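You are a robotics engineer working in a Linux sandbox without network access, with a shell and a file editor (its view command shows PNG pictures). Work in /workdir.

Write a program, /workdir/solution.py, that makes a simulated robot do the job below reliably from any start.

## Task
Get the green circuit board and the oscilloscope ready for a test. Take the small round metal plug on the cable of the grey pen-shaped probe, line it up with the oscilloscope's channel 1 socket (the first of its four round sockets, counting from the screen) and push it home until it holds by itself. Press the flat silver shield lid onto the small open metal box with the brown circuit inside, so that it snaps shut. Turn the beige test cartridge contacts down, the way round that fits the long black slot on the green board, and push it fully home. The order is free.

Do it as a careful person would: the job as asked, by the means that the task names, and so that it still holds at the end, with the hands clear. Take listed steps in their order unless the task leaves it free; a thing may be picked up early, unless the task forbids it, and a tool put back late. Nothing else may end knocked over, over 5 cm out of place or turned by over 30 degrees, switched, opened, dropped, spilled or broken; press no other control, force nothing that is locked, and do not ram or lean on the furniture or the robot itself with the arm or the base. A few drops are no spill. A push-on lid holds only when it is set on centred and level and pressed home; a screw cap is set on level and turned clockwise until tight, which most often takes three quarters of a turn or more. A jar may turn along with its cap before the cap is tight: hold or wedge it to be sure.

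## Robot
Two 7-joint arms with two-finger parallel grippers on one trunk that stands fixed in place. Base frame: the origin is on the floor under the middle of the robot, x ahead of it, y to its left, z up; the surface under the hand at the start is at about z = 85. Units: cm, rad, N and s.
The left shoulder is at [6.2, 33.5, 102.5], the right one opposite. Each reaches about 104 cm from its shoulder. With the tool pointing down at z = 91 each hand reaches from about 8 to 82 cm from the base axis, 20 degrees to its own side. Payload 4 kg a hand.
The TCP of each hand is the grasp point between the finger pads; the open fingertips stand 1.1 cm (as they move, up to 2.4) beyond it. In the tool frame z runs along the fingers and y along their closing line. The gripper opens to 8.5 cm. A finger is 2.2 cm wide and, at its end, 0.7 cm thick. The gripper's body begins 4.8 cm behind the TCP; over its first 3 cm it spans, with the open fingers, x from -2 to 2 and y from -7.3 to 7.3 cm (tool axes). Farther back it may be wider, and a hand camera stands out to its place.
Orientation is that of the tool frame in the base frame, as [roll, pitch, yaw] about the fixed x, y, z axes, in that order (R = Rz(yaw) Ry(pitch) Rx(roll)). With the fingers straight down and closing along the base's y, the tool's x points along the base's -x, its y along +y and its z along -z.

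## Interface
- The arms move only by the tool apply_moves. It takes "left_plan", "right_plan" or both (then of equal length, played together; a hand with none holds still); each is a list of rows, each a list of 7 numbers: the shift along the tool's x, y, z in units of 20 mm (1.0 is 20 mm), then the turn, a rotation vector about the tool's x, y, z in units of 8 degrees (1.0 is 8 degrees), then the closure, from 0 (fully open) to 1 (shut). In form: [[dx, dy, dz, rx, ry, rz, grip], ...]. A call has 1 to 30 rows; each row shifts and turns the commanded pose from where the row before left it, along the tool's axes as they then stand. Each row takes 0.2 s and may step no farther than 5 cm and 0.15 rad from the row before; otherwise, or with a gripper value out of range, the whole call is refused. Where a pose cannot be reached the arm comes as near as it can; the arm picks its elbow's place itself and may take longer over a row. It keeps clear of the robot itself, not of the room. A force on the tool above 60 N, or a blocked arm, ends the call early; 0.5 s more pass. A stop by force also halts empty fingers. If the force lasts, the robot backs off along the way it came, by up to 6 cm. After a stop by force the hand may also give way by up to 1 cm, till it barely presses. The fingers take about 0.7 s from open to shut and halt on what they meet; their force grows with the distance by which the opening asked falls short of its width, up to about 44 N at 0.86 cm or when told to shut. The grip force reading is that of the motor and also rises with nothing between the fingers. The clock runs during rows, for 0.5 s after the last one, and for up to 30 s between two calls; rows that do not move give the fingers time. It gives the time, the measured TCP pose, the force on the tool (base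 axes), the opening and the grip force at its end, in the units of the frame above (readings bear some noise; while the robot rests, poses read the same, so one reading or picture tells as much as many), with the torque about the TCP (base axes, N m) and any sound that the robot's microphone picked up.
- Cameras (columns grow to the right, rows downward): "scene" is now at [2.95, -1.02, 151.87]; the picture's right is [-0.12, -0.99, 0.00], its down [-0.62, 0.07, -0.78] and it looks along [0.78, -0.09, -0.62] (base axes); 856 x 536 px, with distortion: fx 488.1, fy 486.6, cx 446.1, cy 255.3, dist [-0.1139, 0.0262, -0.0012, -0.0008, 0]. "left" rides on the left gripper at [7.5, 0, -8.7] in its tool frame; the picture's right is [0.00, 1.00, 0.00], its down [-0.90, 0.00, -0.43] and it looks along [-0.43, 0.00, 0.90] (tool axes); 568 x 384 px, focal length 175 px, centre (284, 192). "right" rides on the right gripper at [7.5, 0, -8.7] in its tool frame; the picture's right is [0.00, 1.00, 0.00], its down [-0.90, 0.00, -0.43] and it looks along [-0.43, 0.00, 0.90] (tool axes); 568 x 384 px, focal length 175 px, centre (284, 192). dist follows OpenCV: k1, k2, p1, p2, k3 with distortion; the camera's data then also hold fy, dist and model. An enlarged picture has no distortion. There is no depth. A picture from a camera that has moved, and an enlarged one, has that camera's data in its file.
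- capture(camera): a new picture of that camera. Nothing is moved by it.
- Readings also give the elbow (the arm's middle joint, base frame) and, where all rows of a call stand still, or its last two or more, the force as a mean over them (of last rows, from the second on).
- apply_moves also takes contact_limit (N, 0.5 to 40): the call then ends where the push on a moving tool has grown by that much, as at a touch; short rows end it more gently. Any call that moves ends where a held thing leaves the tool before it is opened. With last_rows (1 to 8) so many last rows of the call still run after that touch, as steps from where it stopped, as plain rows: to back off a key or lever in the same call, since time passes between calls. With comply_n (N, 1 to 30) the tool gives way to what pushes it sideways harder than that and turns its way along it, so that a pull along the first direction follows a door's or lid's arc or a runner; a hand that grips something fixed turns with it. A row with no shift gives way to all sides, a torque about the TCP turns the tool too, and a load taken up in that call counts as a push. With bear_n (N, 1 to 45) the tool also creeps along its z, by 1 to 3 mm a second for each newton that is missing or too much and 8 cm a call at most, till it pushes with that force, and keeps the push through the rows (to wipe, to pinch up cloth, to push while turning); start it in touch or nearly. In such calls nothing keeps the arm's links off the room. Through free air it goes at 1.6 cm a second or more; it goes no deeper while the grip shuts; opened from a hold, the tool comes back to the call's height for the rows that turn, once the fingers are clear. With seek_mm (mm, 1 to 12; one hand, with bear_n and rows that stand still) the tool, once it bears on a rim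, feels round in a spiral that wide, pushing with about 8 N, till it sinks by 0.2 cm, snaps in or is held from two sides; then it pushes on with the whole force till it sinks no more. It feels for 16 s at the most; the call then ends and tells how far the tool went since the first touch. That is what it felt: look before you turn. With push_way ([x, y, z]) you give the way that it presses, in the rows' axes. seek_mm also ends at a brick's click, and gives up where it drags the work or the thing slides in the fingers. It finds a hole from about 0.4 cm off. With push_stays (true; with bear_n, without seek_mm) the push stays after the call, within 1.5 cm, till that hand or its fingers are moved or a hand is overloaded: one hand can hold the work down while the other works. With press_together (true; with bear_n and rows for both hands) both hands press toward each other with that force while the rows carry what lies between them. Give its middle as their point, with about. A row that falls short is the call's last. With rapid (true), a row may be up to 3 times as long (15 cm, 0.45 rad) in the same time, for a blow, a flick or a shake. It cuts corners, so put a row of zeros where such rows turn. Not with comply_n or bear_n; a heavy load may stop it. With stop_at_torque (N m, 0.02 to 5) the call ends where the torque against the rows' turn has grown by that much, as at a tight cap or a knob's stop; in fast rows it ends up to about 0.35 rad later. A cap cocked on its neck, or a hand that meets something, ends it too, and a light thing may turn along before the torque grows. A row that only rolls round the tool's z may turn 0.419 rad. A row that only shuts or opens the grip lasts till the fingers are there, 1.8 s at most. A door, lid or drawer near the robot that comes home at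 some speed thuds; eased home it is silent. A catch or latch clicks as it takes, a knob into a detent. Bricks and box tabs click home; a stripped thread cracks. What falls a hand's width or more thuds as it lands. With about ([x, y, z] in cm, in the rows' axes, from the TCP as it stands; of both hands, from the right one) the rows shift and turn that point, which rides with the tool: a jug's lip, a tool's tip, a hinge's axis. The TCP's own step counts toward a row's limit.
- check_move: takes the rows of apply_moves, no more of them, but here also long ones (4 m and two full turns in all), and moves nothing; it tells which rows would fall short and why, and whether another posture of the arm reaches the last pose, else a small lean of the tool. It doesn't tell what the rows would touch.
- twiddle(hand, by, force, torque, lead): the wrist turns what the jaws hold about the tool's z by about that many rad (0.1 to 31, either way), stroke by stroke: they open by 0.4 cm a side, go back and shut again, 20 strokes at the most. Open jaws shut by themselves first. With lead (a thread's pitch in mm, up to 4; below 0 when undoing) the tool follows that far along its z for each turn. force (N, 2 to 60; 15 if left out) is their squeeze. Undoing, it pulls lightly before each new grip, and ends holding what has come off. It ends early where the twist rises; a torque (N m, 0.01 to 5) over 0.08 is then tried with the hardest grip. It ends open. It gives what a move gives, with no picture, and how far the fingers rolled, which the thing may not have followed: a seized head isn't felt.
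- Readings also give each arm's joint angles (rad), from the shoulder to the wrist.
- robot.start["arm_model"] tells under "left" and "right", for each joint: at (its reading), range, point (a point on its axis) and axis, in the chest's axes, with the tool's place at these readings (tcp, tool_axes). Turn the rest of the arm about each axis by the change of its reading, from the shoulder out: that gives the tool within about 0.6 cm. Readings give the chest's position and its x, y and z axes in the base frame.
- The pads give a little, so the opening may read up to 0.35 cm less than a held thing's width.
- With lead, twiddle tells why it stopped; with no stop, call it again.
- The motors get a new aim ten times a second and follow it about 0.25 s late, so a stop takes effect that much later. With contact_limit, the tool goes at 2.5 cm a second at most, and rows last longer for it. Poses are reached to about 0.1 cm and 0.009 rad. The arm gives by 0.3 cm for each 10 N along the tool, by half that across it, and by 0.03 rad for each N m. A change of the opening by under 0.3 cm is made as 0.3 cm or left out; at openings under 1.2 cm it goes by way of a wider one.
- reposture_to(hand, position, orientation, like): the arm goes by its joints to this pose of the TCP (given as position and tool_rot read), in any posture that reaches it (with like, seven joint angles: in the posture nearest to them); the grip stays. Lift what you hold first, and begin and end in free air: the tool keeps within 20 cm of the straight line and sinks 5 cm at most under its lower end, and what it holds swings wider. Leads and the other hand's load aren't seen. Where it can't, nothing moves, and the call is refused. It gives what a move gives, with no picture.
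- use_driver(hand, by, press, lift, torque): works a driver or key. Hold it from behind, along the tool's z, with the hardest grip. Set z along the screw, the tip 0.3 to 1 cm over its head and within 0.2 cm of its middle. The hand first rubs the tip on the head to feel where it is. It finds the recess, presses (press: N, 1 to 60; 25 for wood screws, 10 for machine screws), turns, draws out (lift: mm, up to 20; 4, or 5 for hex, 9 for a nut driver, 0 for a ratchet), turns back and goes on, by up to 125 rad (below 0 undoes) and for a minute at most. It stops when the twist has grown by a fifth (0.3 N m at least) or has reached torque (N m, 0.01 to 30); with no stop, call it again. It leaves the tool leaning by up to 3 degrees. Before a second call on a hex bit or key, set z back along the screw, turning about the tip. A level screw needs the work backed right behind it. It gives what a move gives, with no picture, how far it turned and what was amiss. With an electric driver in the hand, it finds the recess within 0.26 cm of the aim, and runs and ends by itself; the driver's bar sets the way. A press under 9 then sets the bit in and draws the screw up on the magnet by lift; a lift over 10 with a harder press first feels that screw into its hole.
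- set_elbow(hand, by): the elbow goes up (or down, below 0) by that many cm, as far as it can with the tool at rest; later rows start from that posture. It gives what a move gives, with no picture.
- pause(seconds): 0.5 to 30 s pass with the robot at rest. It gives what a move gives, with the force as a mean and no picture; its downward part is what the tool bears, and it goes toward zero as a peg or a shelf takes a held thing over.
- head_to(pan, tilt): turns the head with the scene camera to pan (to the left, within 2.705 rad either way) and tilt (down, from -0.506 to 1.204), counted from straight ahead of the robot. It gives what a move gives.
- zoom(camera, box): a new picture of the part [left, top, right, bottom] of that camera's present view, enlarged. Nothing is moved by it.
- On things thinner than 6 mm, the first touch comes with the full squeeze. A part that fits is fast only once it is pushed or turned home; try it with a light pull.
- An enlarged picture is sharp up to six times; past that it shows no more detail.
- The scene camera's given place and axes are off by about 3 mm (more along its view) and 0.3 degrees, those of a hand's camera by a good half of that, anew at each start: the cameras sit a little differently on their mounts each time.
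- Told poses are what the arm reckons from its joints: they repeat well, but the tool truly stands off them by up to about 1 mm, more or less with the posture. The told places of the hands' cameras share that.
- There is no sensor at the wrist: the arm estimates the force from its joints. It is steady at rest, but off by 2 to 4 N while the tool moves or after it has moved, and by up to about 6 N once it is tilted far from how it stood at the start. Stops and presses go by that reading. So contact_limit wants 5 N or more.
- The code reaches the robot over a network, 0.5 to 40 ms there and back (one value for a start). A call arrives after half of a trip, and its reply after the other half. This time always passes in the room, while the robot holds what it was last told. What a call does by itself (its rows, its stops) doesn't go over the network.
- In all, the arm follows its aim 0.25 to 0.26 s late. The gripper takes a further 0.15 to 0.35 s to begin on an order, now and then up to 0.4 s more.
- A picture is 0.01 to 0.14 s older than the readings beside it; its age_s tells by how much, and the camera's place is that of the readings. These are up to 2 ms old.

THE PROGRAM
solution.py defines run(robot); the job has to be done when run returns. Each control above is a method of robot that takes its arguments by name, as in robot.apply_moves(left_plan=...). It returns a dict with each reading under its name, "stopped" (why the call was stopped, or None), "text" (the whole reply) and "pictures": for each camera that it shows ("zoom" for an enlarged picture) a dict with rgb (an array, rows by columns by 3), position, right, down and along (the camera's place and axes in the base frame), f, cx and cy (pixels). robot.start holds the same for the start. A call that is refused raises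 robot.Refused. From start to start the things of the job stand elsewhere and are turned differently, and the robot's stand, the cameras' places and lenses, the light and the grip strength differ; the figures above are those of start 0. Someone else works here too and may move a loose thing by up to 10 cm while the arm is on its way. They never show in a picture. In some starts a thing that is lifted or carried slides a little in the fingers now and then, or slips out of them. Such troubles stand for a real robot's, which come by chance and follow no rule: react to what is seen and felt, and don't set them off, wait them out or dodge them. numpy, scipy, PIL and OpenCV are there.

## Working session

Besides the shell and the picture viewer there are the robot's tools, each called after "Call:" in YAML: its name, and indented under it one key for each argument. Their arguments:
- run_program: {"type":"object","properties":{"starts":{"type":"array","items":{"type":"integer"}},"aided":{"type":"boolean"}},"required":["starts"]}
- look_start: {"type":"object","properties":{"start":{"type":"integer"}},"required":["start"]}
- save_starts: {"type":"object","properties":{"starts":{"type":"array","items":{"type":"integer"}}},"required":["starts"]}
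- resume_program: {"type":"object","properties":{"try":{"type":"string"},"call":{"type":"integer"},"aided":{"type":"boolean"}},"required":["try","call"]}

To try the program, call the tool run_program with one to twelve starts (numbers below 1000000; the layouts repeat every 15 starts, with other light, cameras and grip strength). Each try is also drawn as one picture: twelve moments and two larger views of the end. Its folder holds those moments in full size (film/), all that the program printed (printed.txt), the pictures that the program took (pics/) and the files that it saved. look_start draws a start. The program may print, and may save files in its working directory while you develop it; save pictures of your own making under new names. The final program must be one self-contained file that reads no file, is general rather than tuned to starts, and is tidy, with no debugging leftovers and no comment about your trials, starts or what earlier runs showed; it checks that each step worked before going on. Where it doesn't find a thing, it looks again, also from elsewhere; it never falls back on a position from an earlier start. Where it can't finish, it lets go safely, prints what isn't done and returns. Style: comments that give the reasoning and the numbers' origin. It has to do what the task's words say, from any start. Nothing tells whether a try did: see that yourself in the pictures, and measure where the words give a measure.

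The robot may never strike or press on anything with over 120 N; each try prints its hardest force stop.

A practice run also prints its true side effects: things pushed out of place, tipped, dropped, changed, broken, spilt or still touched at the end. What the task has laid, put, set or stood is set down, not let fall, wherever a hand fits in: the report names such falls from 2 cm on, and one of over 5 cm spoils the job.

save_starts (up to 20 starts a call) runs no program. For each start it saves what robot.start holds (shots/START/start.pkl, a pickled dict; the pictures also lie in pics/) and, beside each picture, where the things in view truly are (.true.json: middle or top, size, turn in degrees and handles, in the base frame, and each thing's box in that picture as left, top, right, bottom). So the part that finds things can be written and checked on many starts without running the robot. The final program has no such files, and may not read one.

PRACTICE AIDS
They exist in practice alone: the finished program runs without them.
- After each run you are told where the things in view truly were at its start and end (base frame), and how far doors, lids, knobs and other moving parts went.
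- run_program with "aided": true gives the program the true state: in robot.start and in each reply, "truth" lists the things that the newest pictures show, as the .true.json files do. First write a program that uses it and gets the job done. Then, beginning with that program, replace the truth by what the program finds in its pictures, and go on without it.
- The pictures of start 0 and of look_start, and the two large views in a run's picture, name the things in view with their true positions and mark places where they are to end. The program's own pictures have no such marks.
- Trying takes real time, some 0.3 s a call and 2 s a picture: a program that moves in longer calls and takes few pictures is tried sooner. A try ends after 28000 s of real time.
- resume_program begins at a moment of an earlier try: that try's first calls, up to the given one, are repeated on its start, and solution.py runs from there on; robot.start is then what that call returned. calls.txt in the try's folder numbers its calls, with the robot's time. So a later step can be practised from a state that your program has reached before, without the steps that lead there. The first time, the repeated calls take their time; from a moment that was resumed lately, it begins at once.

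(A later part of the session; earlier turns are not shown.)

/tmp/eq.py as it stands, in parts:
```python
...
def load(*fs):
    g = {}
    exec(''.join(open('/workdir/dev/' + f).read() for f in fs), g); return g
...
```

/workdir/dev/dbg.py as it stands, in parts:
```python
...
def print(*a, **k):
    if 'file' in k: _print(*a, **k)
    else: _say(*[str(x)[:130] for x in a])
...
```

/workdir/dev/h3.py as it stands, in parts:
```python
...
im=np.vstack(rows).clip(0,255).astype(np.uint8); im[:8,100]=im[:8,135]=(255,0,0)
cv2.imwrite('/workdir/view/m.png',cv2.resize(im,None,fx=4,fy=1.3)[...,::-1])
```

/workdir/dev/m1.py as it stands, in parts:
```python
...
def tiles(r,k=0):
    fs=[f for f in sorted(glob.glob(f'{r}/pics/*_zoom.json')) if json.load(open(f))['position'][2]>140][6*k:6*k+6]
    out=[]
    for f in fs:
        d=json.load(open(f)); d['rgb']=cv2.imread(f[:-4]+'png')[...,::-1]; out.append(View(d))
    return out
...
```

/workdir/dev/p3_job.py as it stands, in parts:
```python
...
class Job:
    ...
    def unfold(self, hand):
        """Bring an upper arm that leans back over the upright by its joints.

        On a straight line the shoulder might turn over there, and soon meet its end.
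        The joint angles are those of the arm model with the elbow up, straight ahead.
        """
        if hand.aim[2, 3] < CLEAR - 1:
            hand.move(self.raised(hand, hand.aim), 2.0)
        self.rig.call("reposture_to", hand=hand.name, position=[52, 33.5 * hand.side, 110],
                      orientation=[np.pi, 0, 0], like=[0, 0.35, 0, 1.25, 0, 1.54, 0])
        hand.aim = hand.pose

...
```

Call:
run_program:
  starts: [105,106,107,108,109,110,111,112,113,114,115,116]

```text
start 105: the program ran to its end; ended at 228 s after 154 calls; force stops 0; side effects: none; picture: runs/033_start105/film.png
truly, at the start (base frame, cm): probe plug middle [71.3, -54.0, 85.7], turned -90.0 degrees; oscilloscope middle [96.7, 7.8, 94.3], turned -90.0 degrees; modulator box middle [64.5, 37.0, 86.4], turned -173.0 degrees; circuit board middle [57.8, 4.2, 86.3], turned -84.0 degrees; scrap tin middle [48.5, -14.0, 87.0], turned -90.0 degrees; reset button middle [48.4, -4.1, 86.7], slid to -0.0 (shut 0.0, open 0.2); board power switch middle [47.0, 10.9, 87.3], slid to 0.0 (shut 0.0, open 0.5)
truly, at the end (base frame, cm): probe plug middle [88.6, 5.9, 88.3], turned -90.0 degrees; oscilloscope middle [96.7, 7.8, 94.3], turned -90.0 degrees; modulator box middle [64.5, 37.0, 86.4], turned -173.0 degrees; circuit board middle [57.8, 4.2, 86.3], turned -84.0 degrees; frequency button middle [91.1, 22.0, 98.4], slid to -0.0 (shut 0.0, open 0.2); peak volts button middle [91.1, 22.0, 96.4], slid to -0.0 (shut 0.0, open 0.2); trace up button middle [91.1, 22.0, 94.4], slid to -0.0 (shut 0.0, open 0.2); auto button middle [91.1, -2.3, 99.2], slid to -0.0 (shut 0.0, open 0.2); volts knob middle [90.5, 1.1, 94.0], turned to 0.0 degrees (shut 0.0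, open 270.0); trace down button middle [91.1, 22.0, 92.4], slid to -0.0 (shut 0.0, open 0.2); run stop button middle [91.1, -5.7, 99.2], slid to -0.0 (shut 0.0, open 0.2); timebase knob middle [90.5, -2.7, 94.0], turned to 0.0 degrees (shut 0.0, open 270.0); oscilloscope power button middle [91.1, 20.6, 88.0], slid to -0.0 (shut 0.0, open 0.2); trigger level knob middle [90.5, -6.2, 94.0], turned to 135.0 degrees (shut 0.0, open 270.0); test cartridge middle [51.4, 2.7, 89.9], turned -84.0 degrees; spent carbon filter middle [95.3, 34.2, 102.4], turned -90.0 degrees
truly, parts that move: reset button slides from 0 (shut) to 2 (open) mm: -0 at the start, -0 to -0 on the way, -0 at the end; board power switch slides from 0 (shut) to 5 (open) mm: 0 at the start, 0 to 0 on the way, 0 at the end; channel switch slides from 0 (shut) to 4 (open) mm: -0 at the start, -0 to -0 on the way, 0 at the end; output button slides from 0 (shut) to 2 (open) mm: -0 at the start, -0 to -0 on the way, -0 at the end; oscilloscope power button slides from 0 (shut) to 2 (open) mm: -0 at the start, -0 to -0 on the way, -0 at the end; voltage dial turns from 0 (shut) to 270 (open) degrees: 0 at the start, 0 to 0 on the way, 0 at the end; extractor switch turns from 0 (shut) to 24 (open) degrees: -0 at the start, -0 to -0 on the way, -0 at the end; volts knob turns from 0 (shut) to 270 (open) degrees: 0 at the start, 0 to 0 on the way, 0 at the end
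All three steps are done.

start 106: the program ran to its end; ended at 259 s after 173 calls; force stops 0; side effects: none; picture: runs/033_start106/film.png
truly, at the start (base frame, cm): probe plug middle [71.3, -54.0, 85.7], turned -90.0 degrees; oscilloscope middle [96.7, 7.8, 94.3], turned -90.0 degrees; modulator box middle [52.3, 31.7, 86.4], turned 60.0 degrees; circuit board middle [66.7, 5.6, 86.3], turned -90.0 degrees; scrap tin middle [48.5, -14.0, 87.0], turned -90.0 degrees; reset button middle [56.5, -1.7, 86.7], slid to -0.0 (shut 0.0, open 0.2); board power switch middle [56.6, 13.3, 87.3], slid to 0.0 (shut 0.0, open 0.5)
truly, at the end (base frame, cm): probe plug middle [88.7, 5.9, 88.2], turned -90.0 degrees; oscilloscope middle [96.7, 7.8, 94.3], turned -90.0 degrees; modulator box middle [52.4, 31.7, 86.4], turned 60.0 degrees; circuit board middle [66.7, 5.6, 86.3], turned -90.0 degrees; frequency button middle [91.1, 22.0, 98.4], slid to -0.0 (shut 0.0, open 0.2); peak volts button middle [91.1, 22.0, 96.4], slid to -0.0 (shut 0.0, open 0.2); trace up button middle [91.1, 22.0, 94.4], slid to -0.0 (shut 0.0, open 0.2); test cartridge middle [60.2, 4.8, 89.9], turned -90.0 degrees; auto button middle [91.2, -2.3, 99.2], slid to -0.0 (shut 0.0, open 0.2); volts knob middle [90.6, 1.1, 94.0], turned to 0.0 degrees (shut 0.0, open 270.0); trace down button middle [91.1, 22.0, 92.4], slid to -0.0 (shut 0.0, open 0.2); run stop button middle [91.2, -5.7, 99.2], slid to -0.0 (shut 0.0, open 0.2); timebase knob middle [90.6, -2.7, 94.0], turned to 0.0 degrees (shut 0.0, open 270.0); oscilloscope power button middle [91.1, 20.6, 88.0], slid to -0.0 (shut 0.0, open 0.2); wire middle [72.0, 19.5, 85.4]; wire middle [71.3, 19.7, 85.4]
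truly, parts that move: reset button slides from 0 (shut) to 2 (open) mm: -0 at the start, -0 to -0 on the way, -0 at the end; board power switch slides from 0 (shut) to 5 (open) mm: 0 at the start, 0 to 0 on the way, 0 at the end; channel switch slides from 0 (shut) to 4 (open) mm: 0 at the start, 0 to 0 on the way, 0 at the end; output button slides from 0 (shut) to 2 (open) mm: -0 at the start, -0 to -0 on the way, -0 at the end; oscilloscope power button slides from 0 (shut) to 2 (open) mm: -0 at the start, -0 to -0 on the way, -0 at the end; voltage dial turns from 0 (shut) to 270 (open) degrees: 0 at the start, 0 to 0 on the way, 0 at the end; extractor switch turns from 0 (shut) to 24 (open) degrees: -0 at the start, -0 to -0 on the way, -0 at the end; volts knob turns from 0 (shut) to 270 (open) degrees: 0 at the start, 0 to 0 on the way, 0 at the end
Trouble: stopped in row 7 (left hand): the held thing left the tool; the commanded pose is now the measured one.
All three steps are done.

start 107: the program ran to its end; ended at 294 s after 192 calls; force stops 0; side effects: none; picture: runs/033_start107/film.png
truly, at the start (base frame, cm): probe plug middle [71.3, -59.0, 85.7], turned -90.0 degrees; oscilloscope middle [96.7, 2.8, 94.3], turned -90.0 degrees; modulator box middle [63.5, 29.4, 86.4], turned -178.0 degrees; circuit board middle [66.7, 0.6, 86.3], turned -90.0 degrees; scrap tin middle [48.5, -19.0, 87.0], turned -90.0 degrees
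truly, at the end (base frame, cm): probe plug middle [88.7, 0.9, 88.3], turned -90.0 degrees; oscilloscope middle [96.7, 2.8, 94.3], turned -90.0 degrees; modulator box middle [63.6, 29.4, 86.4], turned -178.0 degrees; circuit board middle [66.7, 0.6, 86.3], turned -90.0 degrees; frequency button middle [91.1, 17.0, 98.4], slid to -0.0 (shut 0.0, open 0.2); peak volts button middle [91.1, 17.0, 96.4], slid to -0.0 (shut 0.0, open 0.2); trace up button middle [91.1, 17.0, 94.4], slid to -0.0 (shut 0.0, open 0.2); auto button middle [91.2, -7.3, 99.2], slid to -0.0 (shut 0.0, open 0.2); test cartridge middle [60.2, -0.2, 89.9], turned -90.0 degrees; volts knob middle [90.6, -3.9, 94.0], turned to 0.0 degrees (shut 0.0, open 270.0); trace down button middle [91.1, 17.0, 92.4], slid to -0.0 (shut 0.0, open 0.2); run stop button middle [91.2, -10.7, 99.2], slid to -0.0 (shut 0.0, open 0.2); timebase knob middle [90.6, -7.7, 94.0], turned to 0.0 degrees (shut 0.0, open 270.0); oscilloscope power button middle [91.1, 15.6, 88.0], slid to -0.0 (shut 0.0, open 0.2); trigger level knob middle [90.6, -11.2, 94.0], turned to 135.0 degrees (shut 0.0, open 270.0); wire middle [72.0, 14.5, 85.4]
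truly, parts that move: channel switch slides from 0 (shut) to 4 (open) mm: 0 at the start, 0 to 0 on the way, 0 at the end; output button slides from 0 (shut) to 2 (open) mm: -0 at the start, -0 to -0 on the way, -0 at the end; voltage dial turns from 0 (shut) to 270 (open) degrees: 0 at the start, 0 to 0 on the way, 0 at the end; extractor switch turns from 0 (shut) to 24 (open) degrees: -0 at the start, -0 to -0 on the way, -0 at the end; timebase knob turns from 0 (shut) to 270 (open) degrees: 0 at the start, 0 to 0 on the way, 0 at the end; reset button slides from 0 (shut) to 2 (open) mm: -0 at the start, -0 to -0 on the way, -0 at the end; board power switch slides from 0 (shut) to 5 (open) mm: 0 at the start, 0 to 0 on the way, 0 at the end; volts knob turns from 0 (shut) to 270 (open) degrees: 0 at the start, 0 to 0 on the way, 0 at the end
Trouble: stopped in row 9 (left hand): the held thing left the tool; the commanded pose is now the measured one.
Trouble: the left hand missed the lid.
All three steps are done.

start 108: the program ran to its end; ended at 233 s after 159 calls; force stops 0; side effects: none; picture: runs/033_start108/film.png
truly, at the start (base frame, cm): probe plug middle [71.3, -54.0, 85.7], turned -90.0 degrees; oscilloscope middle [96.7, 7.8, 94.3], turned -90.0 degrees; modulator box middle [48.9, 9.5, 86.4], turned 100.0 degrees; circuit board middle [66.7, 5.6, 86.3], turned -90.0 degrees; scrap tin middle [48.5, -14.0, 87.0], turned -90.0 degrees
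truly, at the end (base frame, cm): probe plug middle [88.8, 5.8, 88.3], turned -90.0 degrees; oscilloscope middle [96.9, 7.8, 94.3], turned -89.0 degrees; modulator box middle [48.9, 9.5, 86.4], turned 100.0 degrees; circuit board middle [66.7, 5.6, 86.3], turned -90.0 degrees; frequency button middle [91.1, 22.0, 98.4], slid to -0.0 (shut 0.0, open 0.2); peak volts button middle [91.1, 22.0, 96.4], slid to -0.0 (shut 0.0, open 0.2); trace up button middle [91.1, 22.0, 94.4], slid to -0.0 (shut 0.0, open 0.2); test cartridge middle [60.2, 4.8, 89.9], turned -90.0 degrees; auto button middle [91.4, -2.3, 99.2], slid to -0.0 (shut 0.0, open 0.2); volts knob middle [90.8, 1.1, 94.0], turned to 0.0 degrees (shut 0.0, open 270.0); trace down button middle [91.1, 22.0, 92.4], slid to -0.0 (shut 0.0, open 0.2); run stop button middle [91.5, -5.7, 99.2], slid to -0.0 (shut 0.0, open 0.2); timebase knob middle [90.9, -2.7, 94.0], turned to 0.0 degrees (shut 0.0, open 270.0); oscilloscope power button middle [91.2, 20.6, 88.0], slid to -0.0 (shut 0.0, open 0.2); wire middle [72.0, 19.6, 85.4]; wire middle [71.4, 19.8, 85.4]
truly, parts that move: channel switch slides from 0 (shut) to 4 (open) mm: 0 at the start, 0 to 0 on the way, 0 at the end; reset button slides from 0 (shut) to 2 (open) mm: -0 at the start, -0 to -0 on the way, -0 at the end; output button slides from 0 (shut) to 2 (open) mm: -0 at the start, -0 to -0 on the way, -0 at the end; volts knob turns from 0 (shut) to 270 (open) degrees: 0 at the start, 0 to 0 on the way, 0 at the end; board power switch slides from 0 (shut) to 5 (open) mm: 0 at the start, 0 to 0 on the way, 0 at the end; voltage dial turns from 0 (shut) to 270 (open) degrees: 0 at the start, 0 to 0 on the way, 0 at the end; extractor switch turns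 from 0 (shut) to 24 (open) degrees: -0 at the start, -0 to -0 on the way, -0 at the end; timebase knob turns from 0 (shut) to 270 (open) degrees: 0 at the start, 0 to 0 on the way, 0 at the end
All three steps are done.

start 109: the program ran to its end; ended at 240 s after 160 calls; force stops 0; side effects: none; picture: runs/033_start109/film.png
truly, at the start (base frame, cm): probe plug middle [71.3, -54.0, 85.7], turned -90.0 degrees; oscilloscope middle [96.6, 7.8, 94.3], turned -90.0 degrees; modulator box middle [47.4, 6.1, 86.4], turned 178.0 degrees; circuit board middle [75.7, 7.9, 86.3], turned 6.0 degrees; scrap tin middle [48.5, -14.0, 87.0], turned -90.0 degrees; power connector middle [54.7, 14.7, 86.2], turned -161.0 degrees; pulled capacitor middle [56.0, 19.9, 85.5], turned -56.0 degrees; pulled capacitor middle [57.1, 17.3, 85.5], turned 129.0 degrees
truly, at the end (base frame, cm): probe plug middle [89.0, 5.8, 88.3], turned -90.0 degrees; oscilloscope middle [97.0, 7.9, 94.3], turned -89.0 degrees; modulator box middle [47.4, 6.2, 86.4], turned 177.0 degrees; circuit board middle [75.6, 5.3, 86.3], turned 6.0 degrees; frequency button middle [91.1, 22.0, 98.4], slid to -0.0 (shut 0.0, open 0.2); peak volts button middle [91.1, 22.0, 96.4], slid to -0.0 (shut 0.0, open 0.2); test cartridge middle [77.1, -1.3, 89.9], turned 6.0 degrees; trace up button middle [91.1, 22.0, 94.4], slid to -0.0 (shut 0.0, open 0.2); auto button middle [91.6, -2.3, 99.2], slid to -0.0 (shut 0.0, open 0.2); trace down button middle [91.1, 22.0, 92.4], slid to -0.0 (shut 0.0, open 0.2); volts knob middle [91.0, 1.1, 94.0], turned to 0.0 degrees (shut 0.0, open 270.0); board power switch middle [69.0, -5.5, 87.3], slid to 0.0 (shut 0.0, open 0.5); run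 stop button middle [91.7, -5.7, 99.2], slid to -0.0 (shut 0.0, open 0.2); timebase knob middle [91.1, -2.7, 94.0], turned to 0.0 degrees (shut 0.0, open 270.0); wire middle [61.5, 10.0, 85.5]; wire middle [61.5, 10.7, 85.4]
truly, parts that move: channel switch slides from 0 (shut) to 4 (open) mm: -0 at the start, -0 to -0 on the way, 0 at the end; frequency button slides from 0 (shut) to 2 (open) mm: -0 at the start, -0 to -0 on the way, -0 at the end; peak volts button slides from 0 (shut) to 2 (open) mm: -0 at the start, -0 to -0 on the way, -0 at the end; trace up button slides from 0 (shut) to 2 (open) mm: -0 at the start, -0 to -0 on the way, -0 at the end; output button slides from 0 (shut) to 2 (open) mm: -0 at the start, -0 to -0 on the way, -0 at the end; trace down button slides from 0 (shut) to 2 (open) mm: -0 at the start, -0 to -0 on the way, -0 at the end; oscilloscope power button slides from 0 (shut) to 2 (open) mm: -0 at the start, -0 to -0 on the way, -0 at the end; voltage dial turns from 0 (shut) to 270 (open) degrees: 0 at the start, 0 to 0 on the way, 0 at the end
All three steps are done.

start 110: the program ran to its end; ended at 228 s after 154 calls; force stops 0; side effects: none; picture: runs/033_start110/film.png
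truly, at the start (base frame, cm): probe plug middle [71.3, -59.0, 85.7], turned -90.0 degrees; oscilloscope middle [96.6, 2.8, 94.3], turned -90.0 degrees; modulator box middle [64.0, 28.6, 86.4], turned 46.0 degrees; circuit board middle [66.7, 0.6, 86.3], turned -90.0 degrees; scrap tin middle [48.5, -19.0, 87.0], turned -90.0 degrees
truly, at the end (base frame, cm): probe plug middle [88.9, 0.9, 88.3], turned -90.0 degrees; oscilloscope middle [96.9, 2.9, 94.3], turned -89.0 degrees; modulator box middle [64.0, 28.6, 86.4], turned 46.0 degrees; circuit board middle [66.8, 0.6, 86.3], turned -90.0 degrees; frequency button middle [91.1, 17.0, 98.4], slid to -0.0 (shut 0.0, open 0.2); peak volts button middle [91.1, 17.0, 96.4], slid to -0.0 (shut 0.0, open 0.2); trace up button middle [91.1, 17.0, 94.4], slid to -0.0 (shut 0.0, open 0.2); auto button middle [91.4, -7.3, 99.2], slid to -0.0 (shut 0.0, open 0.2); volts knob middle [90.8, -3.9, 94.0], turned to 0.0 degrees (shut 0.0, open 270.0); trace down button middle [91.1, 17.0, 92.4], slid to -0.0 (shut 0.0, open 0.2); test cartridge middle [60.2, -0.2, 89.9], turned -90.0 degrees; run stop button middle [91.5, -10.7, 99.2], slid to -0.0 (shut 0.0, open 0.2); timebase knob middle [90.8, -7.7, 94.0], turned to 0.0 degrees (shut 0.0, open 270.0); trigger level knob middle [90.9, -11.2, 94.0], turned to 135.0 degrees (shut 0.0, open 270.0); oscilloscope power button middle [91.1, 15.6, 88.0], slid to -0.0 (shut 0.0, open 0.2); wire middle [72.0, 14.5, 85.4]
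truly, parts that move: channel switch slides from 0 (shut) to 4 (open) mm: 0 at the start, 0 to 0 on the way, 0 at the end; output button slides from 0 (shut) to 2 (open) mm: -0 at the start, -0 to -0 on the way, -0 at the end; voltage dial turns from 0 (shut) to 270 (open) degrees: 0 at the start, 0 to 0 on the way, 0 at the end; extractor switch turns from 0 (shut) to 24 (open) degrees: -0 at the start, -0 to -0 on the way, -0 at the end; volts knob turns from 0 (shut) to 270 (open) degrees: 0 at the start, 0 to 0 on the way, 0 at the end; timebase knob turns from 0 (shut) to 270 (open) degrees: 0 at the start, 0 to 0 on the way, 0 at the end; reset button slides from 0 (shut) to 2 (open) mm: -0 at the start, -0 to -0 on the way, -0 at the end; board power switch slides from 0 (shut) to 5 (open) mm: 0 at the start, 0 to 0 on the way, 0 at the end
All three steps are done.

start 111: the program ran to its end; ended at 227 s after 157 calls; force stops 0; side effects: none; picture: runs/033_start111/film.png
truly, at the start (base frame, cm): probe plug middle [71.3, -54.0, 85.7], turned -90.0 degrees; oscilloscope middle [96.7, 7.8, 94.3], turned -90.0 degrees; modulator box middle [63.5, 26.3, 86.4], turned 177.0 degrees; circuit board middle [66.7, 5.6, 86.3], turned -90.0 degrees; scrap tin middle [48.5, -14.0, 87.0], turned -90.0 degrees
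truly, at the end (base frame, cm): probe plug middle [88.6, 5.9, 88.3], turned -90.0 degrees; oscilloscope middle [96.7, 7.8, 94.3], turned -90.0 degrees; modulator box middle [63.5, 26.3, 86.4], turned 177.0 degrees; circuit board middle [66.7, 5.6, 86.3], turned -90.0 degrees; frequency button middle [91.1, 22.0, 98.4], slid to -0.0 (shut 0.0, open 0.2); peak volts button middle [91.1, 22.0, 96.4], slid to -0.0 (shut 0.0, open 0.2); test cartridge middle [60.2, 4.8, 89.9], turned -90.0 degrees; trace up button middle [91.1, 22.0, 94.4], slid to -0.0 (shut 0.0, open 0.2); auto button middle [91.1, -2.3, 99.2], slid to -0.0 (shut 0.0, open 0.2); volts knob middle [90.5, 1.1, 94.0], turned to 0.0 degrees (shut 0.0, open 270.0); trace down button middle [91.1, 22.0, 92.4], slid to -0.0 (shut 0.0, open 0.2); run stop button middle [91.1, -5.7, 99.2], slid to -0.0 (shut 0.0, open 0.2); timebase knob middle [90.5, -2.7, 94.0], turned to 0.0 degrees (shut 0.0, open 270.0); oscilloscope power button middle [91.1, 20.6, 88.0], slid to -0.0 (shut 0.0, open 0.2); wire middle [72.0, 19.5, 85.4]; wire middle [71.4, 19.7, 85.4]
truly, parts that move: board power switch slides from 0 (shut) to 5 (open) mm: 0 at the start, 0 to 0 on the way, 0 at the end; oscilloscope power button slides from 0 (shut) to 2 (open) mm: -0 at the start, -0 to -0 on the way, -0 at the end; channel switch slides from 0 (shut) to 4 (open) mm: 0 at the start, 0 to 0 on the way, 0 at the end; output button slides from 0 (shut) to 2 (open) mm: -0 at the start, -0 to -0 on the way, -0 at the end; voltage dial turns from 0 (shut) to 270 (open) degrees: 0 at the start, 0 to 0 on the way, 0 at the end; extractor switch turns from 0 (shut) to 24 (open) degrees: -0 at the start, -0 to -0 on the way, -0 at the end;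 reset button slides from 0 (shut) to 2 (open) mm: -0 at the start, -0 to -0 on the way, -0 at the end; temperature dial turns from 0 (shut) to 270 (open) degrees: 0 at the start, 0 to 0 on the way, 0 at the end
All three steps are done.

start 112: the program ran to its end; ended at 226 s after 155 calls; force stops 0; side effects: none; picture: runs/033_start112/film.png
truly, at the start (base frame, cm): probe plug middle [71.3, -54.0, 85.7], turned -90.0 degrees; oscilloscope middle [96.7, 7.8, 94.3], turned -90.0 degrees; modulator box middle [51.4, 37.1, 86.4], turned -51.0 degrees; circuit board middle [66.7, 5.6, 86.3], turned -90.0 degrees; scrap tin middle [48.5, -14.0, 87.0], turned -90.0 degrees; reset button middle [56.5, -1.7, 86.7], slid to -0.0 (shut 0.0, open 0.2); board power switch middle [56.6, 13.3, 87.3], slid to 0.0 (shut 0.0, open 0.5)
truly, at the end (base frame, cm): probe plug middle [88.8, 5.8, 88.3], turned -90.0 degrees; oscilloscope middle [96.8, 7.8, 94.3], turned -89.0 degrees; modulator box middle [51.4, 37.1, 86.4], turned -51.0 degrees; circuit board middle [66.7, 5.6, 86.3], turned -90.0 degrees; frequency button middle [91.1, 22.0, 98.4], slid to -0.0 (shut 0.0, open 0.2); peak volts button middle [91.1, 22.0, 96.4], slid to -0.0 (shut 0.0, open 0.2); trace up button middle [91.1, 22.0, 94.4], slid to -0.0 (shut 0.0, open 0.2); test cartridge middle [60.2, 4.8, 89.9], turned -90.0 degrees; auto button middle [91.4, -2.3, 99.2], slid to -0.0 (shut 0.0, open 0.2); volts knob middle [90.8, 1.1, 94.0], turned to 0.0 degrees (shut 0.0, open 270.0); trace down button middle [91.1, 22.0, 92.4], slid to -0.0 (shut 0.0, open 0.2); run stop button middle [91.4, -5.7, 99.2], slid to -0.0 (shut 0.0, open 0.2); timebase knob middle [90.8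, -2.7, 94.0], turned to 0.0 degrees (shut 0.0, open 270.0); oscilloscope power button middle [91.1, 20.6, 88.0], slid to -0.0 (shut 0.0, open 0.2); wire middle [72.0, 19.5, 85.4]; wire middle [71.4, 19.7, 85.4]
truly, parts that move: reset button slides from 0 (shut) to 2 (open) mm: -0 at the start, -0 to -0 on the way, -0 at the end; board power switch slides from 0 (shut) to 5 (open) mm: 0 at the start, 0 to 0 on the way, 0 at the end; channel switch slides from 0 (shut) to 4 (open) mm: 0 at the start, 0 to 0 on the way, 0 at the end; output button slides from 0 (shut) to 2 (open) mm: -0 at the start, -0 to -0 on the way, -0 at the end; oscilloscope power button slides from 0 (shut) to 2 (open) mm: -0 at the start, -0 to -0 on the way, -0 at the end; voltage dial turns from 0 (shut) to 270 (open) degrees: 0 at the start, 0 to 0 on the way, 0 at the end; extractor switch turns from 0 (shut) to 24 (open) degrees: -0 at the start, -0 to -0 on the way, -0 at the end; timebase knob turns from 0 (shut) to 270 (open) degrees: 0 at the start, 0 to 0 on the way, 0 at the end
All three steps are done.

start 113: the program ran to its end; ended at 223 s after 158 calls; force stops 0; side effects: none; picture: runs/033_start113/film.png
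truly, at the start (base frame, cm): probe plug middle [71.3, -64.0, 85.7], turned -90.0 degrees; oscilloscope middle [96.6, -2.2, 94.3], turned -90.0 degrees; modulator box middle [47.7, 23.2, 86.4], turned 67.0 degrees; circuit board middle [66.7, -4.4, 86.3], turned -90.0 degrees; scrap tin middle [48.5, -24.0, 87.0], turned -90.0 degrees; reset button middle [56.5, -11.7, 86.7], slid to -0.0 (shut 0.0, open 0.2)
truly, at the end (base frame, cm): probe plug middle [88.8, -4.2, 88.3], turned -90.0 degrees; oscilloscope middle [96.8, -2.2, 94.3], turned -89.0 degrees; modulator box middle [47.8, 23.2, 86.4], turned 67.0 degrees; circuit board middle [66.7, -4.4, 86.3], turned -90.0 degrees; frequency button middle [91.1, 12.0, 98.4], slid to -0.0 (shut 0.0, open 0.2); peak volts button middle [91.1, 12.0, 96.4], slid to -0.0 (shut 0.0, open 0.2); trace up button middle [91.1, 12.0, 94.4], slid to -0.0 (shut 0.0, open 0.2); auto button middle [91.3, -12.3, 99.2], slid to -0.0 (shut 0.0, open 0.2); test cartridge middle [60.2, -5.2, 89.9], turned -90.0 degrees; trace down button middle [91.1, 12.0, 92.4], slid to -0.0 (shut 0.0, open 0.2); volts knob middle [90.7, -8.9, 94.0], turned to 0.0 degrees (shut 0.0, open 270.0); run stop button middle [91.4, -15.7, 99.2], slid to -0.0 (shut 0.0, open 0.2); timebase knob middle [90.8, -12.7, 94.0], turned to 0.0 degrees (shut 0.0, open 270.0); oscilloscope power button middle [91.2, 10.6, 88.0], slid to -0.0 (shut 0.0, open 0.2); trigger level knob middle [90.8, -16.2, 94.0], turned to 135.0 degrees (shut 0.0, open 270.0); wire middle [72.0, 9.5, 85.4]
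truly, parts that move: reset button slides from 0 (shut) to 2 (open) mm: -0 at the start, -0 to -0 on the way, -0 at the end; channel switch slides from 0 (shut) to 4 (open) mm: 0 at the start, 0 to 0 on the way, 0 at the end; oscilloscope power button slides from 0 (shut) to 2 (open) mm: -0 at the start, -0 to -0 on the way, -0 at the end; voltage dial turns from 0 (shut) to 270 (open) degrees: 0 at the start, 0 to 0 on the way, 0 at the end; extractor switch turns from 0 (shut) to 24 (open) degrees: -0 at the start, -0 to -0 on the way, -0 at the end; output button slides from 0 (shut) to 2 (open) mm: -0 at the start, -0 to -0 on the way, -0 at the end; timebase knob turns from 0 (shut) to 270 (open) degrees: 0 at the start, 0 to 0 on the way, 0 at the end; board power switch slides from 0 (shut) to 5 (open) mm: 0 at the start, 0 to 0 on the way, 0 at the end
All three steps are done.

start 114: the program ran to its end; ended at 222 s after 155 calls; force stops 0; side effects: none; picture: runs/033_start114/film.png
truly, at the start (base frame, cm): probe plug middle [71.3, -54.0, 85.7], turned -90.0 degrees; oscilloscope middle [96.7, 7.8, 94.3], turned -90.0 degrees; modulator box middle [65.1, 37.3, 86.4], turned -142.0 degrees; circuit board middle [66.7, 5.6, 86.3], turned -90.0 degrees; scrap tin middle [48.5, -14.0, 87.0], turned -90.0 degrees
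truly, at the end (base frame, cm): probe plug middle [88.7, 5.8, 88.3], turned -90.0 degrees; oscilloscope middle [96.7, 7.8, 94.3], turned -90.0 degrees; modulator box middle [65.1, 37.3, 86.4], turned -142.0 degrees; circuit board middle [66.7, 5.6, 86.3], turned -90.0 degrees; frequency button middle [91.1, 22.0, 98.4], slid to -0.0 (shut 0.0, open 0.2); peak volts button middle [91.1, 22.0, 96.4], slid to -0.0 (shut 0.0, open 0.2); test cartridge middle [60.2, 4.8, 89.9], turned -90.0 degrees; trace up button middle [91.1, 22.0, 94.4], slid to -0.0 (shut 0.0, open 0.2); auto button middle [91.2, -2.3, 99.2], slid to -0.0 (shut 0.0, open 0.2); volts knob middle [90.6, 1.1, 94.0], turned to 0.0 degrees (shut 0.0, open 270.0); trace down button middle [91.1, 22.0, 92.4], slid to -0.0 (shut 0.0, open 0.2); run stop button middle [91.2, -5.7, 99.2], slid to -0.0 (shut 0.0, open 0.2); timebase knob middle [90.6, -2.7, 94.0], turned to 0.0 degrees (shut 0.0, open 270.0); oscilloscope power button middle [91.1, 20.6, 88.0], slid to -0.0 (shut 0.0, open 0.2); wire middle [72.0, 19.5, 85.4]; wire middle [71.3, 19.7, 85.4]
truly, parts that move: channel switch slides from 0 (shut) to 4 (open) mm: 0 at the start, 0 to 0 on the way, 0 at the end; output button slides from 0 (shut) to 2 (open) mm: -0 at the start, -0 to -0 on the way, -0 at the end; voltage dial turns from 0 (shut) to 270 (open) degrees: 0 at the start, 0 to 0 on the way, 0 at the end; extractor switch turns from 0 (shut) to 24 (open) degrees: -0 at the start, -0 to -0 on the way, -0 at the end; volts knob turns from 0 (shut) to 270 (open) degrees: 0 at the start, 0 to 0 on the way, 0 at the end; timebase knob turns from 0 (shut) to 270 (open) degrees: 0 at the start, 0 to 0 on the way, 0 at the end; reset button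 slides from 0 (shut) to 2 (open) mm: -0 at the start, -0 to -0 on the way, -0 at the end; board power switch slides from 0 (shut) to 5 (open) mm: 0 at the start, 0 to 0 on the way, 0 at the end
All three steps are done.

start 115: the program ran to its end; ended at 228 s after 160 calls; force stops 0; side effects: none; picture: runs/033_start115/film.png
truly, at the start (base frame, cm): probe plug middle [71.3, -49.0, 85.7], turned -90.0 degrees; oscilloscope middle [96.7, 12.8, 94.3], turned -90.0 degrees; modulator box middle [63.7, 36.0, 86.4], turned 104.0 degrees; circuit board middle [66.7, 10.6, 86.3], turned -90.0 degrees; scrap tin middle [48.5, -9.0, 87.0], turned -90.0 degrees; board power switch middle [56.6, 18.3, 87.3], slid to 0.0 (shut 0.0, open 0.5)
truly, at the end (base frame, cm): probe plug middle [89.0, 10.9, 88.3], turned -90.0 degrees; oscilloscope middle [96.9, 12.9, 94.3], turned -89.0 degrees; modulator box middle [63.8, 36.0, 86.4], turned 104.0 degrees; circuit board middle [66.7, 10.6, 86.3], turned -90.0 degrees; frequency button middle [91.1, 27.0, 98.4], slid to -0.0 (shut 0.0, open 0.2); peak volts button middle [91.1, 27.0, 96.4], slid to -0.0 (shut 0.0, open 0.2); test cartridge middle [60.2, 9.8, 89.9], turned -90.0 degrees; trace up button middle [91.1, 27.0, 94.4], slid to -0.0 (shut 0.0, open 0.2); auto button middle [91.5, 2.7, 99.2], slid to -0.0 (shut 0.0, open 0.2); volts knob middle [90.9, 6.1, 94.0], turned to 0.0 degrees (shut 0.0, open 270.0); trace down button middle [91.1, 27.0, 92.4], slid to -0.0 (shut 0.0, open 0.2); run stop button middle [91.6, -0.7, 99.2], slid to -0.0 (shut 0.0, open 0.2); timebase knob middle [91.0, 2.3, 94.0], turned to 0.0 degrees (shut 0.0, open 270.0); board power switch middle [56.7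, 18.4, 87.3], slid to 0.0 (shut 0.0, open 0.5); wire middle [72.0, 24.5, 85.4]; wire middle [71.4, 24.7, 85.4]
truly, parts that move: board power switch slides from 0 (shut) to 5 (open) mm: 0 at the start, 0 to 0 on the way, 0 at the end; channel switch slides from 0 (shut) to 4 (open) mm: 0 at the start, 0 to 0 on the way, 0 at the end; output button slides from 0 (shut) to 2 (open) mm: -0 at the start, -0 to -0 on the way, -0 at the end; oscilloscope power button slides from 0 (shut) to 2 (open) mm: -0 at the start, -0 to -0 on the way, -0 at the end; voltage dial turns from 0 (shut) to 270 (open) degrees: 0 at the start, 0 to 0 on the way, 0 at the end; extractor switch turns from 0 (shut) to 24 (open) degrees: -0 at the start, -0 to -0 on the way, -0 at the end; power supply switch turns from 0 (shut) to 24 (open) degrees: -0 at the start, -0 to -0 on the way, -0 at the end; reset button slides from 0 (shut) to 2 (open) mm: -0 at the start, -0 to -0 on the way, -0 at the end
All three steps are done.

start 116: the program ran to its end; ended at 256 s after 157 calls; force stops 0; side effects: none; picture: runs/033_start116/film.png
truly, at the start (base frame, cm): probe plug middle [71.3, -49.0, 85.7], turned -90.0 degrees; oscilloscope middle [96.7, 12.8, 94.3], turned -90.0 degrees; modulator box middle [52.2, 29.8, 86.4], turned 14.0 degrees; circuit board middle [69.8, 8.7, 86.3], turned -89.0 degrees; scrap tin middle [48.5, -9.0, 87.0], turned -90.0 degrees
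truly, at the end (base frame, cm): probe plug middle [88.7, 10.9, 88.3], turned -91.0 degrees; oscilloscope middle [96.7, 12.8, 94.3], turned -90.0 degrees; modulator box middle [52.3, 29.7, 86.4], turned 14.0 degrees; circuit board middle [69.8, 8.7, 86.3], turned -89.0 degrees; frequency button middle [91.1, 27.0, 98.4], slid to -0.0 (shut 0.0, open 0.2); test cartridge middle [63.3, 7.8, 89.9], turned -89.0 degrees; peak volts button middle [91.1, 27.0, 96.4], slid to -0.0 (shut 0.0, open 0.2); trace up button middle [91.1, 27.0, 94.4], slid to -0.0 (shut 0.0, open 0.2); auto button middle [91.1, 2.7, 99.2], slid to -0.0 (shut 0.0, open 0.2); volts knob middle [90.6, 6.1, 94.0], turned to 0.0 degrees (shut 0.0, open 270.0); board power switch middle [59.6, 16.3, 87.3], slid to 0.0 (shut 0.0, open 0.5); run stop button middle [91.1, -0.7, 99.2], slid to -0.0 (shut 0.0, open 0.2); timebase knob middle [90.6, 2.3, 94.0], turned to 0.0 degrees (shut 0.0, open 270.0); wire middle [74.2, 22.9, 85.4]; wire middle [74.9, 22.7, 85.4]; wire middle [74.5, 23.1, 85.4]
truly, parts that move: channel switch slides from 0 (shut) to 4 (open) mm: 0 at the start, 0 to 0 on the way, 0 at the end; output button slides from 0 (shut) to 2 (open) mm: -0 at the start, -0 to -0 on the way, -0 at the end; voltage dial turns from 0 (shut) to 270 (open) degrees: 0 at the start, 0 to 0 on the way, 0 at the end; extractor switch turns from 0 (shut) to 24 (open) degrees: -0 at the start, -0 to -0 on the way, -0 at the end; timebase knob turns from 0 (shut) to 270 (open) degrees: 0 at the start, 0 to 0 on the way, 0 at the end; trigger level knob turns from 0 (shut) to 270 (open) degrees: 135 at the start, 135 to 135 on the way, 135 at the end; reset button slides from 0 (shut) to 2 (open) mm: -0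 at the start, -0 to -0 on the way, -0 at the end; board power switch slides from 0 (shut) to 5 (open) mm: 0 at the start, 0 to 0 on the way, 0 at the end
All three steps are done.
```

```bash
cd /workdir; ls runs/033_start105 runs/033_start105/film; python3 -c "
from PIL import Image
print(Image.open('runs/033_start105/film.png').size)
import glob
for f in sorted(glob.glob('runs/033_start105/film/*'))[-3:]:
    print(f, Image.open(f).size if f.endswith(('png','jpg')) else '')
"; cat dev/mont.py
```

```text
runs/033_start105:
calls.txt
film
film.png
pics
printed.txt
solution.py

runs/033_start105/film:
00_0s.png
01_20s.png
02_32s.png
03_51s.png
04_70s.png
05_87s.png
06_106s.png
07_131s.png
08_155s.png
09_182s.png
10_203s.png
11_228s.png
(1280, 1000)
runs/033_start105/film/09_182s.png (640, 400)
runs/033_start105/film/10_203s.png (640, 400)
runs/033_start105/film/11_228s.png (640, 400)
import sys, cv2, numpy as np
out=sys.argv[1]; cols=int(sys.argv[2]); w=int(sys.argv[3]); fs=sys.argv[4:]
ims=[]
for f in fs:
    im=cv2.imread(f)
    im=cv2.resize(im,(w,int(round(im.shape[0]*w/im.shape[1]))),interpolation=cv2.INTER_AREA if w<im.shape[1] else cv2.INTER_CUBIC)
    t='/'.join(f.split('/')[-2:])[-40:]
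    cv2.putText(im,t,(4,14),0,0.45,(0,0,0),3); cv2.putText(im,t,(4,14),0,0.45,(0,255,255),1)
    ims.append(im)
h=max(i.shape[0] for i in ims)
ims=[np.pad(i,((0,h-i.shape[0]),(0,0),(0,0))) for i in ims]
while len(ims)%cols: ims.append(np.zeros_like(ims[0]))
cv2.imwrite(out,np.vstack([np.hstack(ims[i:i+cols]) for i in range(0,len(ims),cols)]))
```

View /workdir/runs/033_start107/film.png

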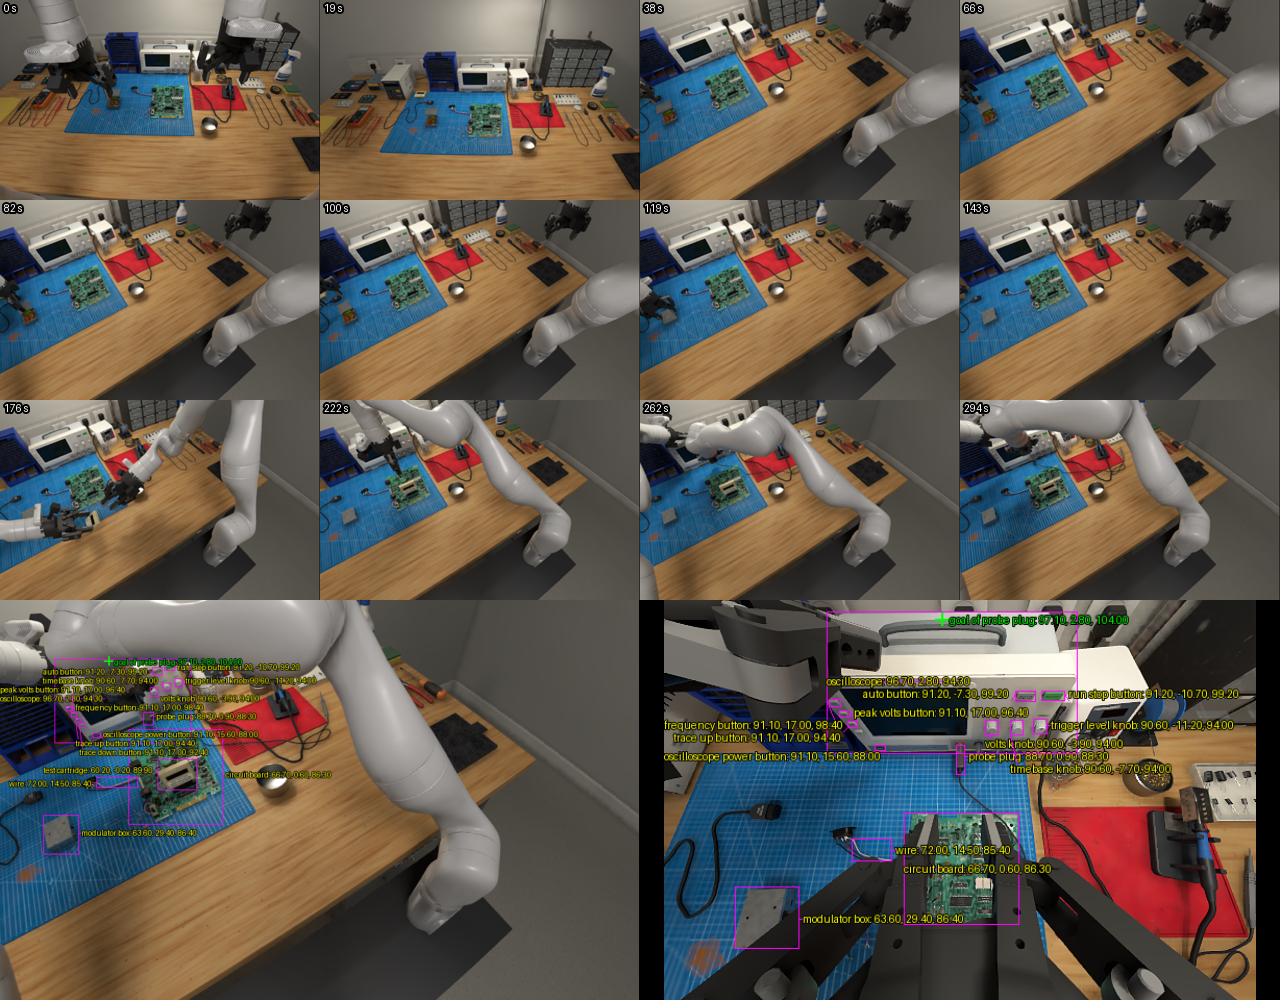

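```bash
cd /workdir; sed -n 1,60p runs/033_start105/calls.txt | cut -c1-150; ls runs/033_start105/pics | head -80
```

```text
1 5.8 s apply_moves
2 5.8 s zoom
3 8.3 s apply_moves
4 14.1 s apply_moves
5 14.1 s zoom
6 15.7 s apply_moves
7 15.7 s zoom
8 18.8 s apply_moves
9 20.2 s head_to
10 20.2 s zoom
11 21.8 s head_to
12 21.8 s zoom
13 23.4 s head_to
14 23.4 s zoom
15 24.8 s head_to
16 24.8 s zoom
17 26.4 s head_to
18 26.4 s zoom
19 28.0 s head_to
20 28.0 s zoom
21 32.5 s reposture_to
22 34.4 s apply_moves
23 34.5 s zoom
24 34.8 s zoom
25 35.6 s apply_moves
26 39.9 s apply_moves
27 39.9 s zoom
28 40.3 s zoom
29 41.3 s apply_moves
30 42.6 s apply_moves
31 42.6 s zoom
32 43.9 s apply_moves
33 45.5 s apply_moves
34 48.1 s apply_moves
35 49.4 s apply_moves
36 51.1 s apply_moves
37 54.3 s apply_moves
38 54.3 s zoom
39 54.5 s zoom
40 56.4 s apply_moves
41 57.8 s apply_moves
42 59.1 s apply_moves
43 60.5 s apply_moves
44 61.8 s apply_moves
45 63.0 s apply_moves
46 64.8 s apply_moves
47 66.3 s apply_moves
48 66.4 s zoom
49 70.0 s apply_moves
50 73.0 s apply_moves
51 76.1 s apply_moves
52 77.7 s apply_moves
53 77.7 s zoom
54 78.0 s zoom
55 78.9 s apply_moves
56 80.2 s apply_moves
57 80.3 s zoom
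58 81.8 s apply_moves
59 83.3 s apply_moves
60 86.1 s apply_moves
000_left.json
000_left.png
000_right.json
000_right.png
000_scene.json
000_scene.png
003_zoom.json
003_zoom.png
007_zoom.json
007_zoom.png
009_zoom.json
009_zoom.png
013_zoom.json
013_zoom.png
015_zoom.json
015_zoom.png
017_zoom.json
017_zoom.png
019_zoom.json
019_zoom.png
022_zoom.json
022_zoom.png
024_zoom.json
024_zoom.png
028_zoom.json
028_zoom.png
029_zoom.json
029_zoom.png
033_zoom.json
033_zoom.png
034_zoom.json
034_zoom.png
037_zoom.json
037_zoom.png
046_zoom.json
046_zoom.png
047_zoom.json
047_zoom.png
058_zoom.json
058_zoom.png
065_zoom.json
065_zoom.png
066_zoom.json
066_zoom.png
069_zoom.json
069_zoom.png
079_zoom.json
079_zoom.png
087_zoom.json
087_zoom.png
090_zoom.json
090_zoom.png
102_zoom.json
102_zoom.png
103_zoom.json
103_zoom.png
105_zoom.json
105_zoom.png
121_zoom.json
121_zoom.png
127_zoom.json
127_zoom.png
128_zoom.json
128_zoom.png
132_zoom.json
132_zoom.png
140_zoom.json
140_zoom.png
147_zoom.json
147_zoom.png
148_zoom.json
148_zoom.png
156_zoom.json
156_zoom.png
158_zoom.json
158_zoom.png
167_zoom.json
167_zoom.png
175_zoom.json
175_zoom.png
```

```bash
cd /workdir; cat > dev/ends.py <<'E'
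# montage of the pictures taken after each release: ends.py RUN
import sys, glob, json, cv2, numpy as np
rows=[]
for d in sorted(glob.glob(f'runs/{sys.argv[1]}_start*')):
    fs=sorted(glob.glob(d+'/pics/*_zoom.json')); P=[np.array(json.load(open(f))['position']) for f in fs]
    hand=[i for i,p in enumerate(P) if p[2]<140]
    cart=[i for i in hand if P[i][0]>72 and P[i][1]>36 and abs(json.load(open(fs[i]))['along'][0])>0.02 and P[i][0]>74]
    plug=[i for i in hand if P[i][1]<-42 and P[i][0]>50]
    # the lid's is the last hand picture before the first run of pictures at the cartridge
    c0=[i for i in cart if json.load(open(fs[i]))['f']<520][0] if cart else 0
    pick=[max(i for i in hand if i<c0), max(i for i in hand if i<plug[0]), hand[-1]]
    ims=[cv2.resize(cv2.imread(fs[i].replace('.json','.png')),(270,183),interpolation=cv2.INTER_AREA) for i in pick]
    cv2.putText(ims[0],d.split('start')[-1],(4,16),0,0.6,(0,0,0),3); cv2.putText(ims[0],d.split('start')[-1],(4,16),0,0.6,(0,255,255),1)
    rows.append(np.hstack(ims))
if len(rows)%2: rows.append(np.zeros_like(rows[0]))
cv2.imwrite('view/m.png',np.vstack([np.hstack(rows[i:i+2]) for i in range(0,len(rows),2)]))
E
python3 dev/ends.py 033
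```

```text
(no output)
```

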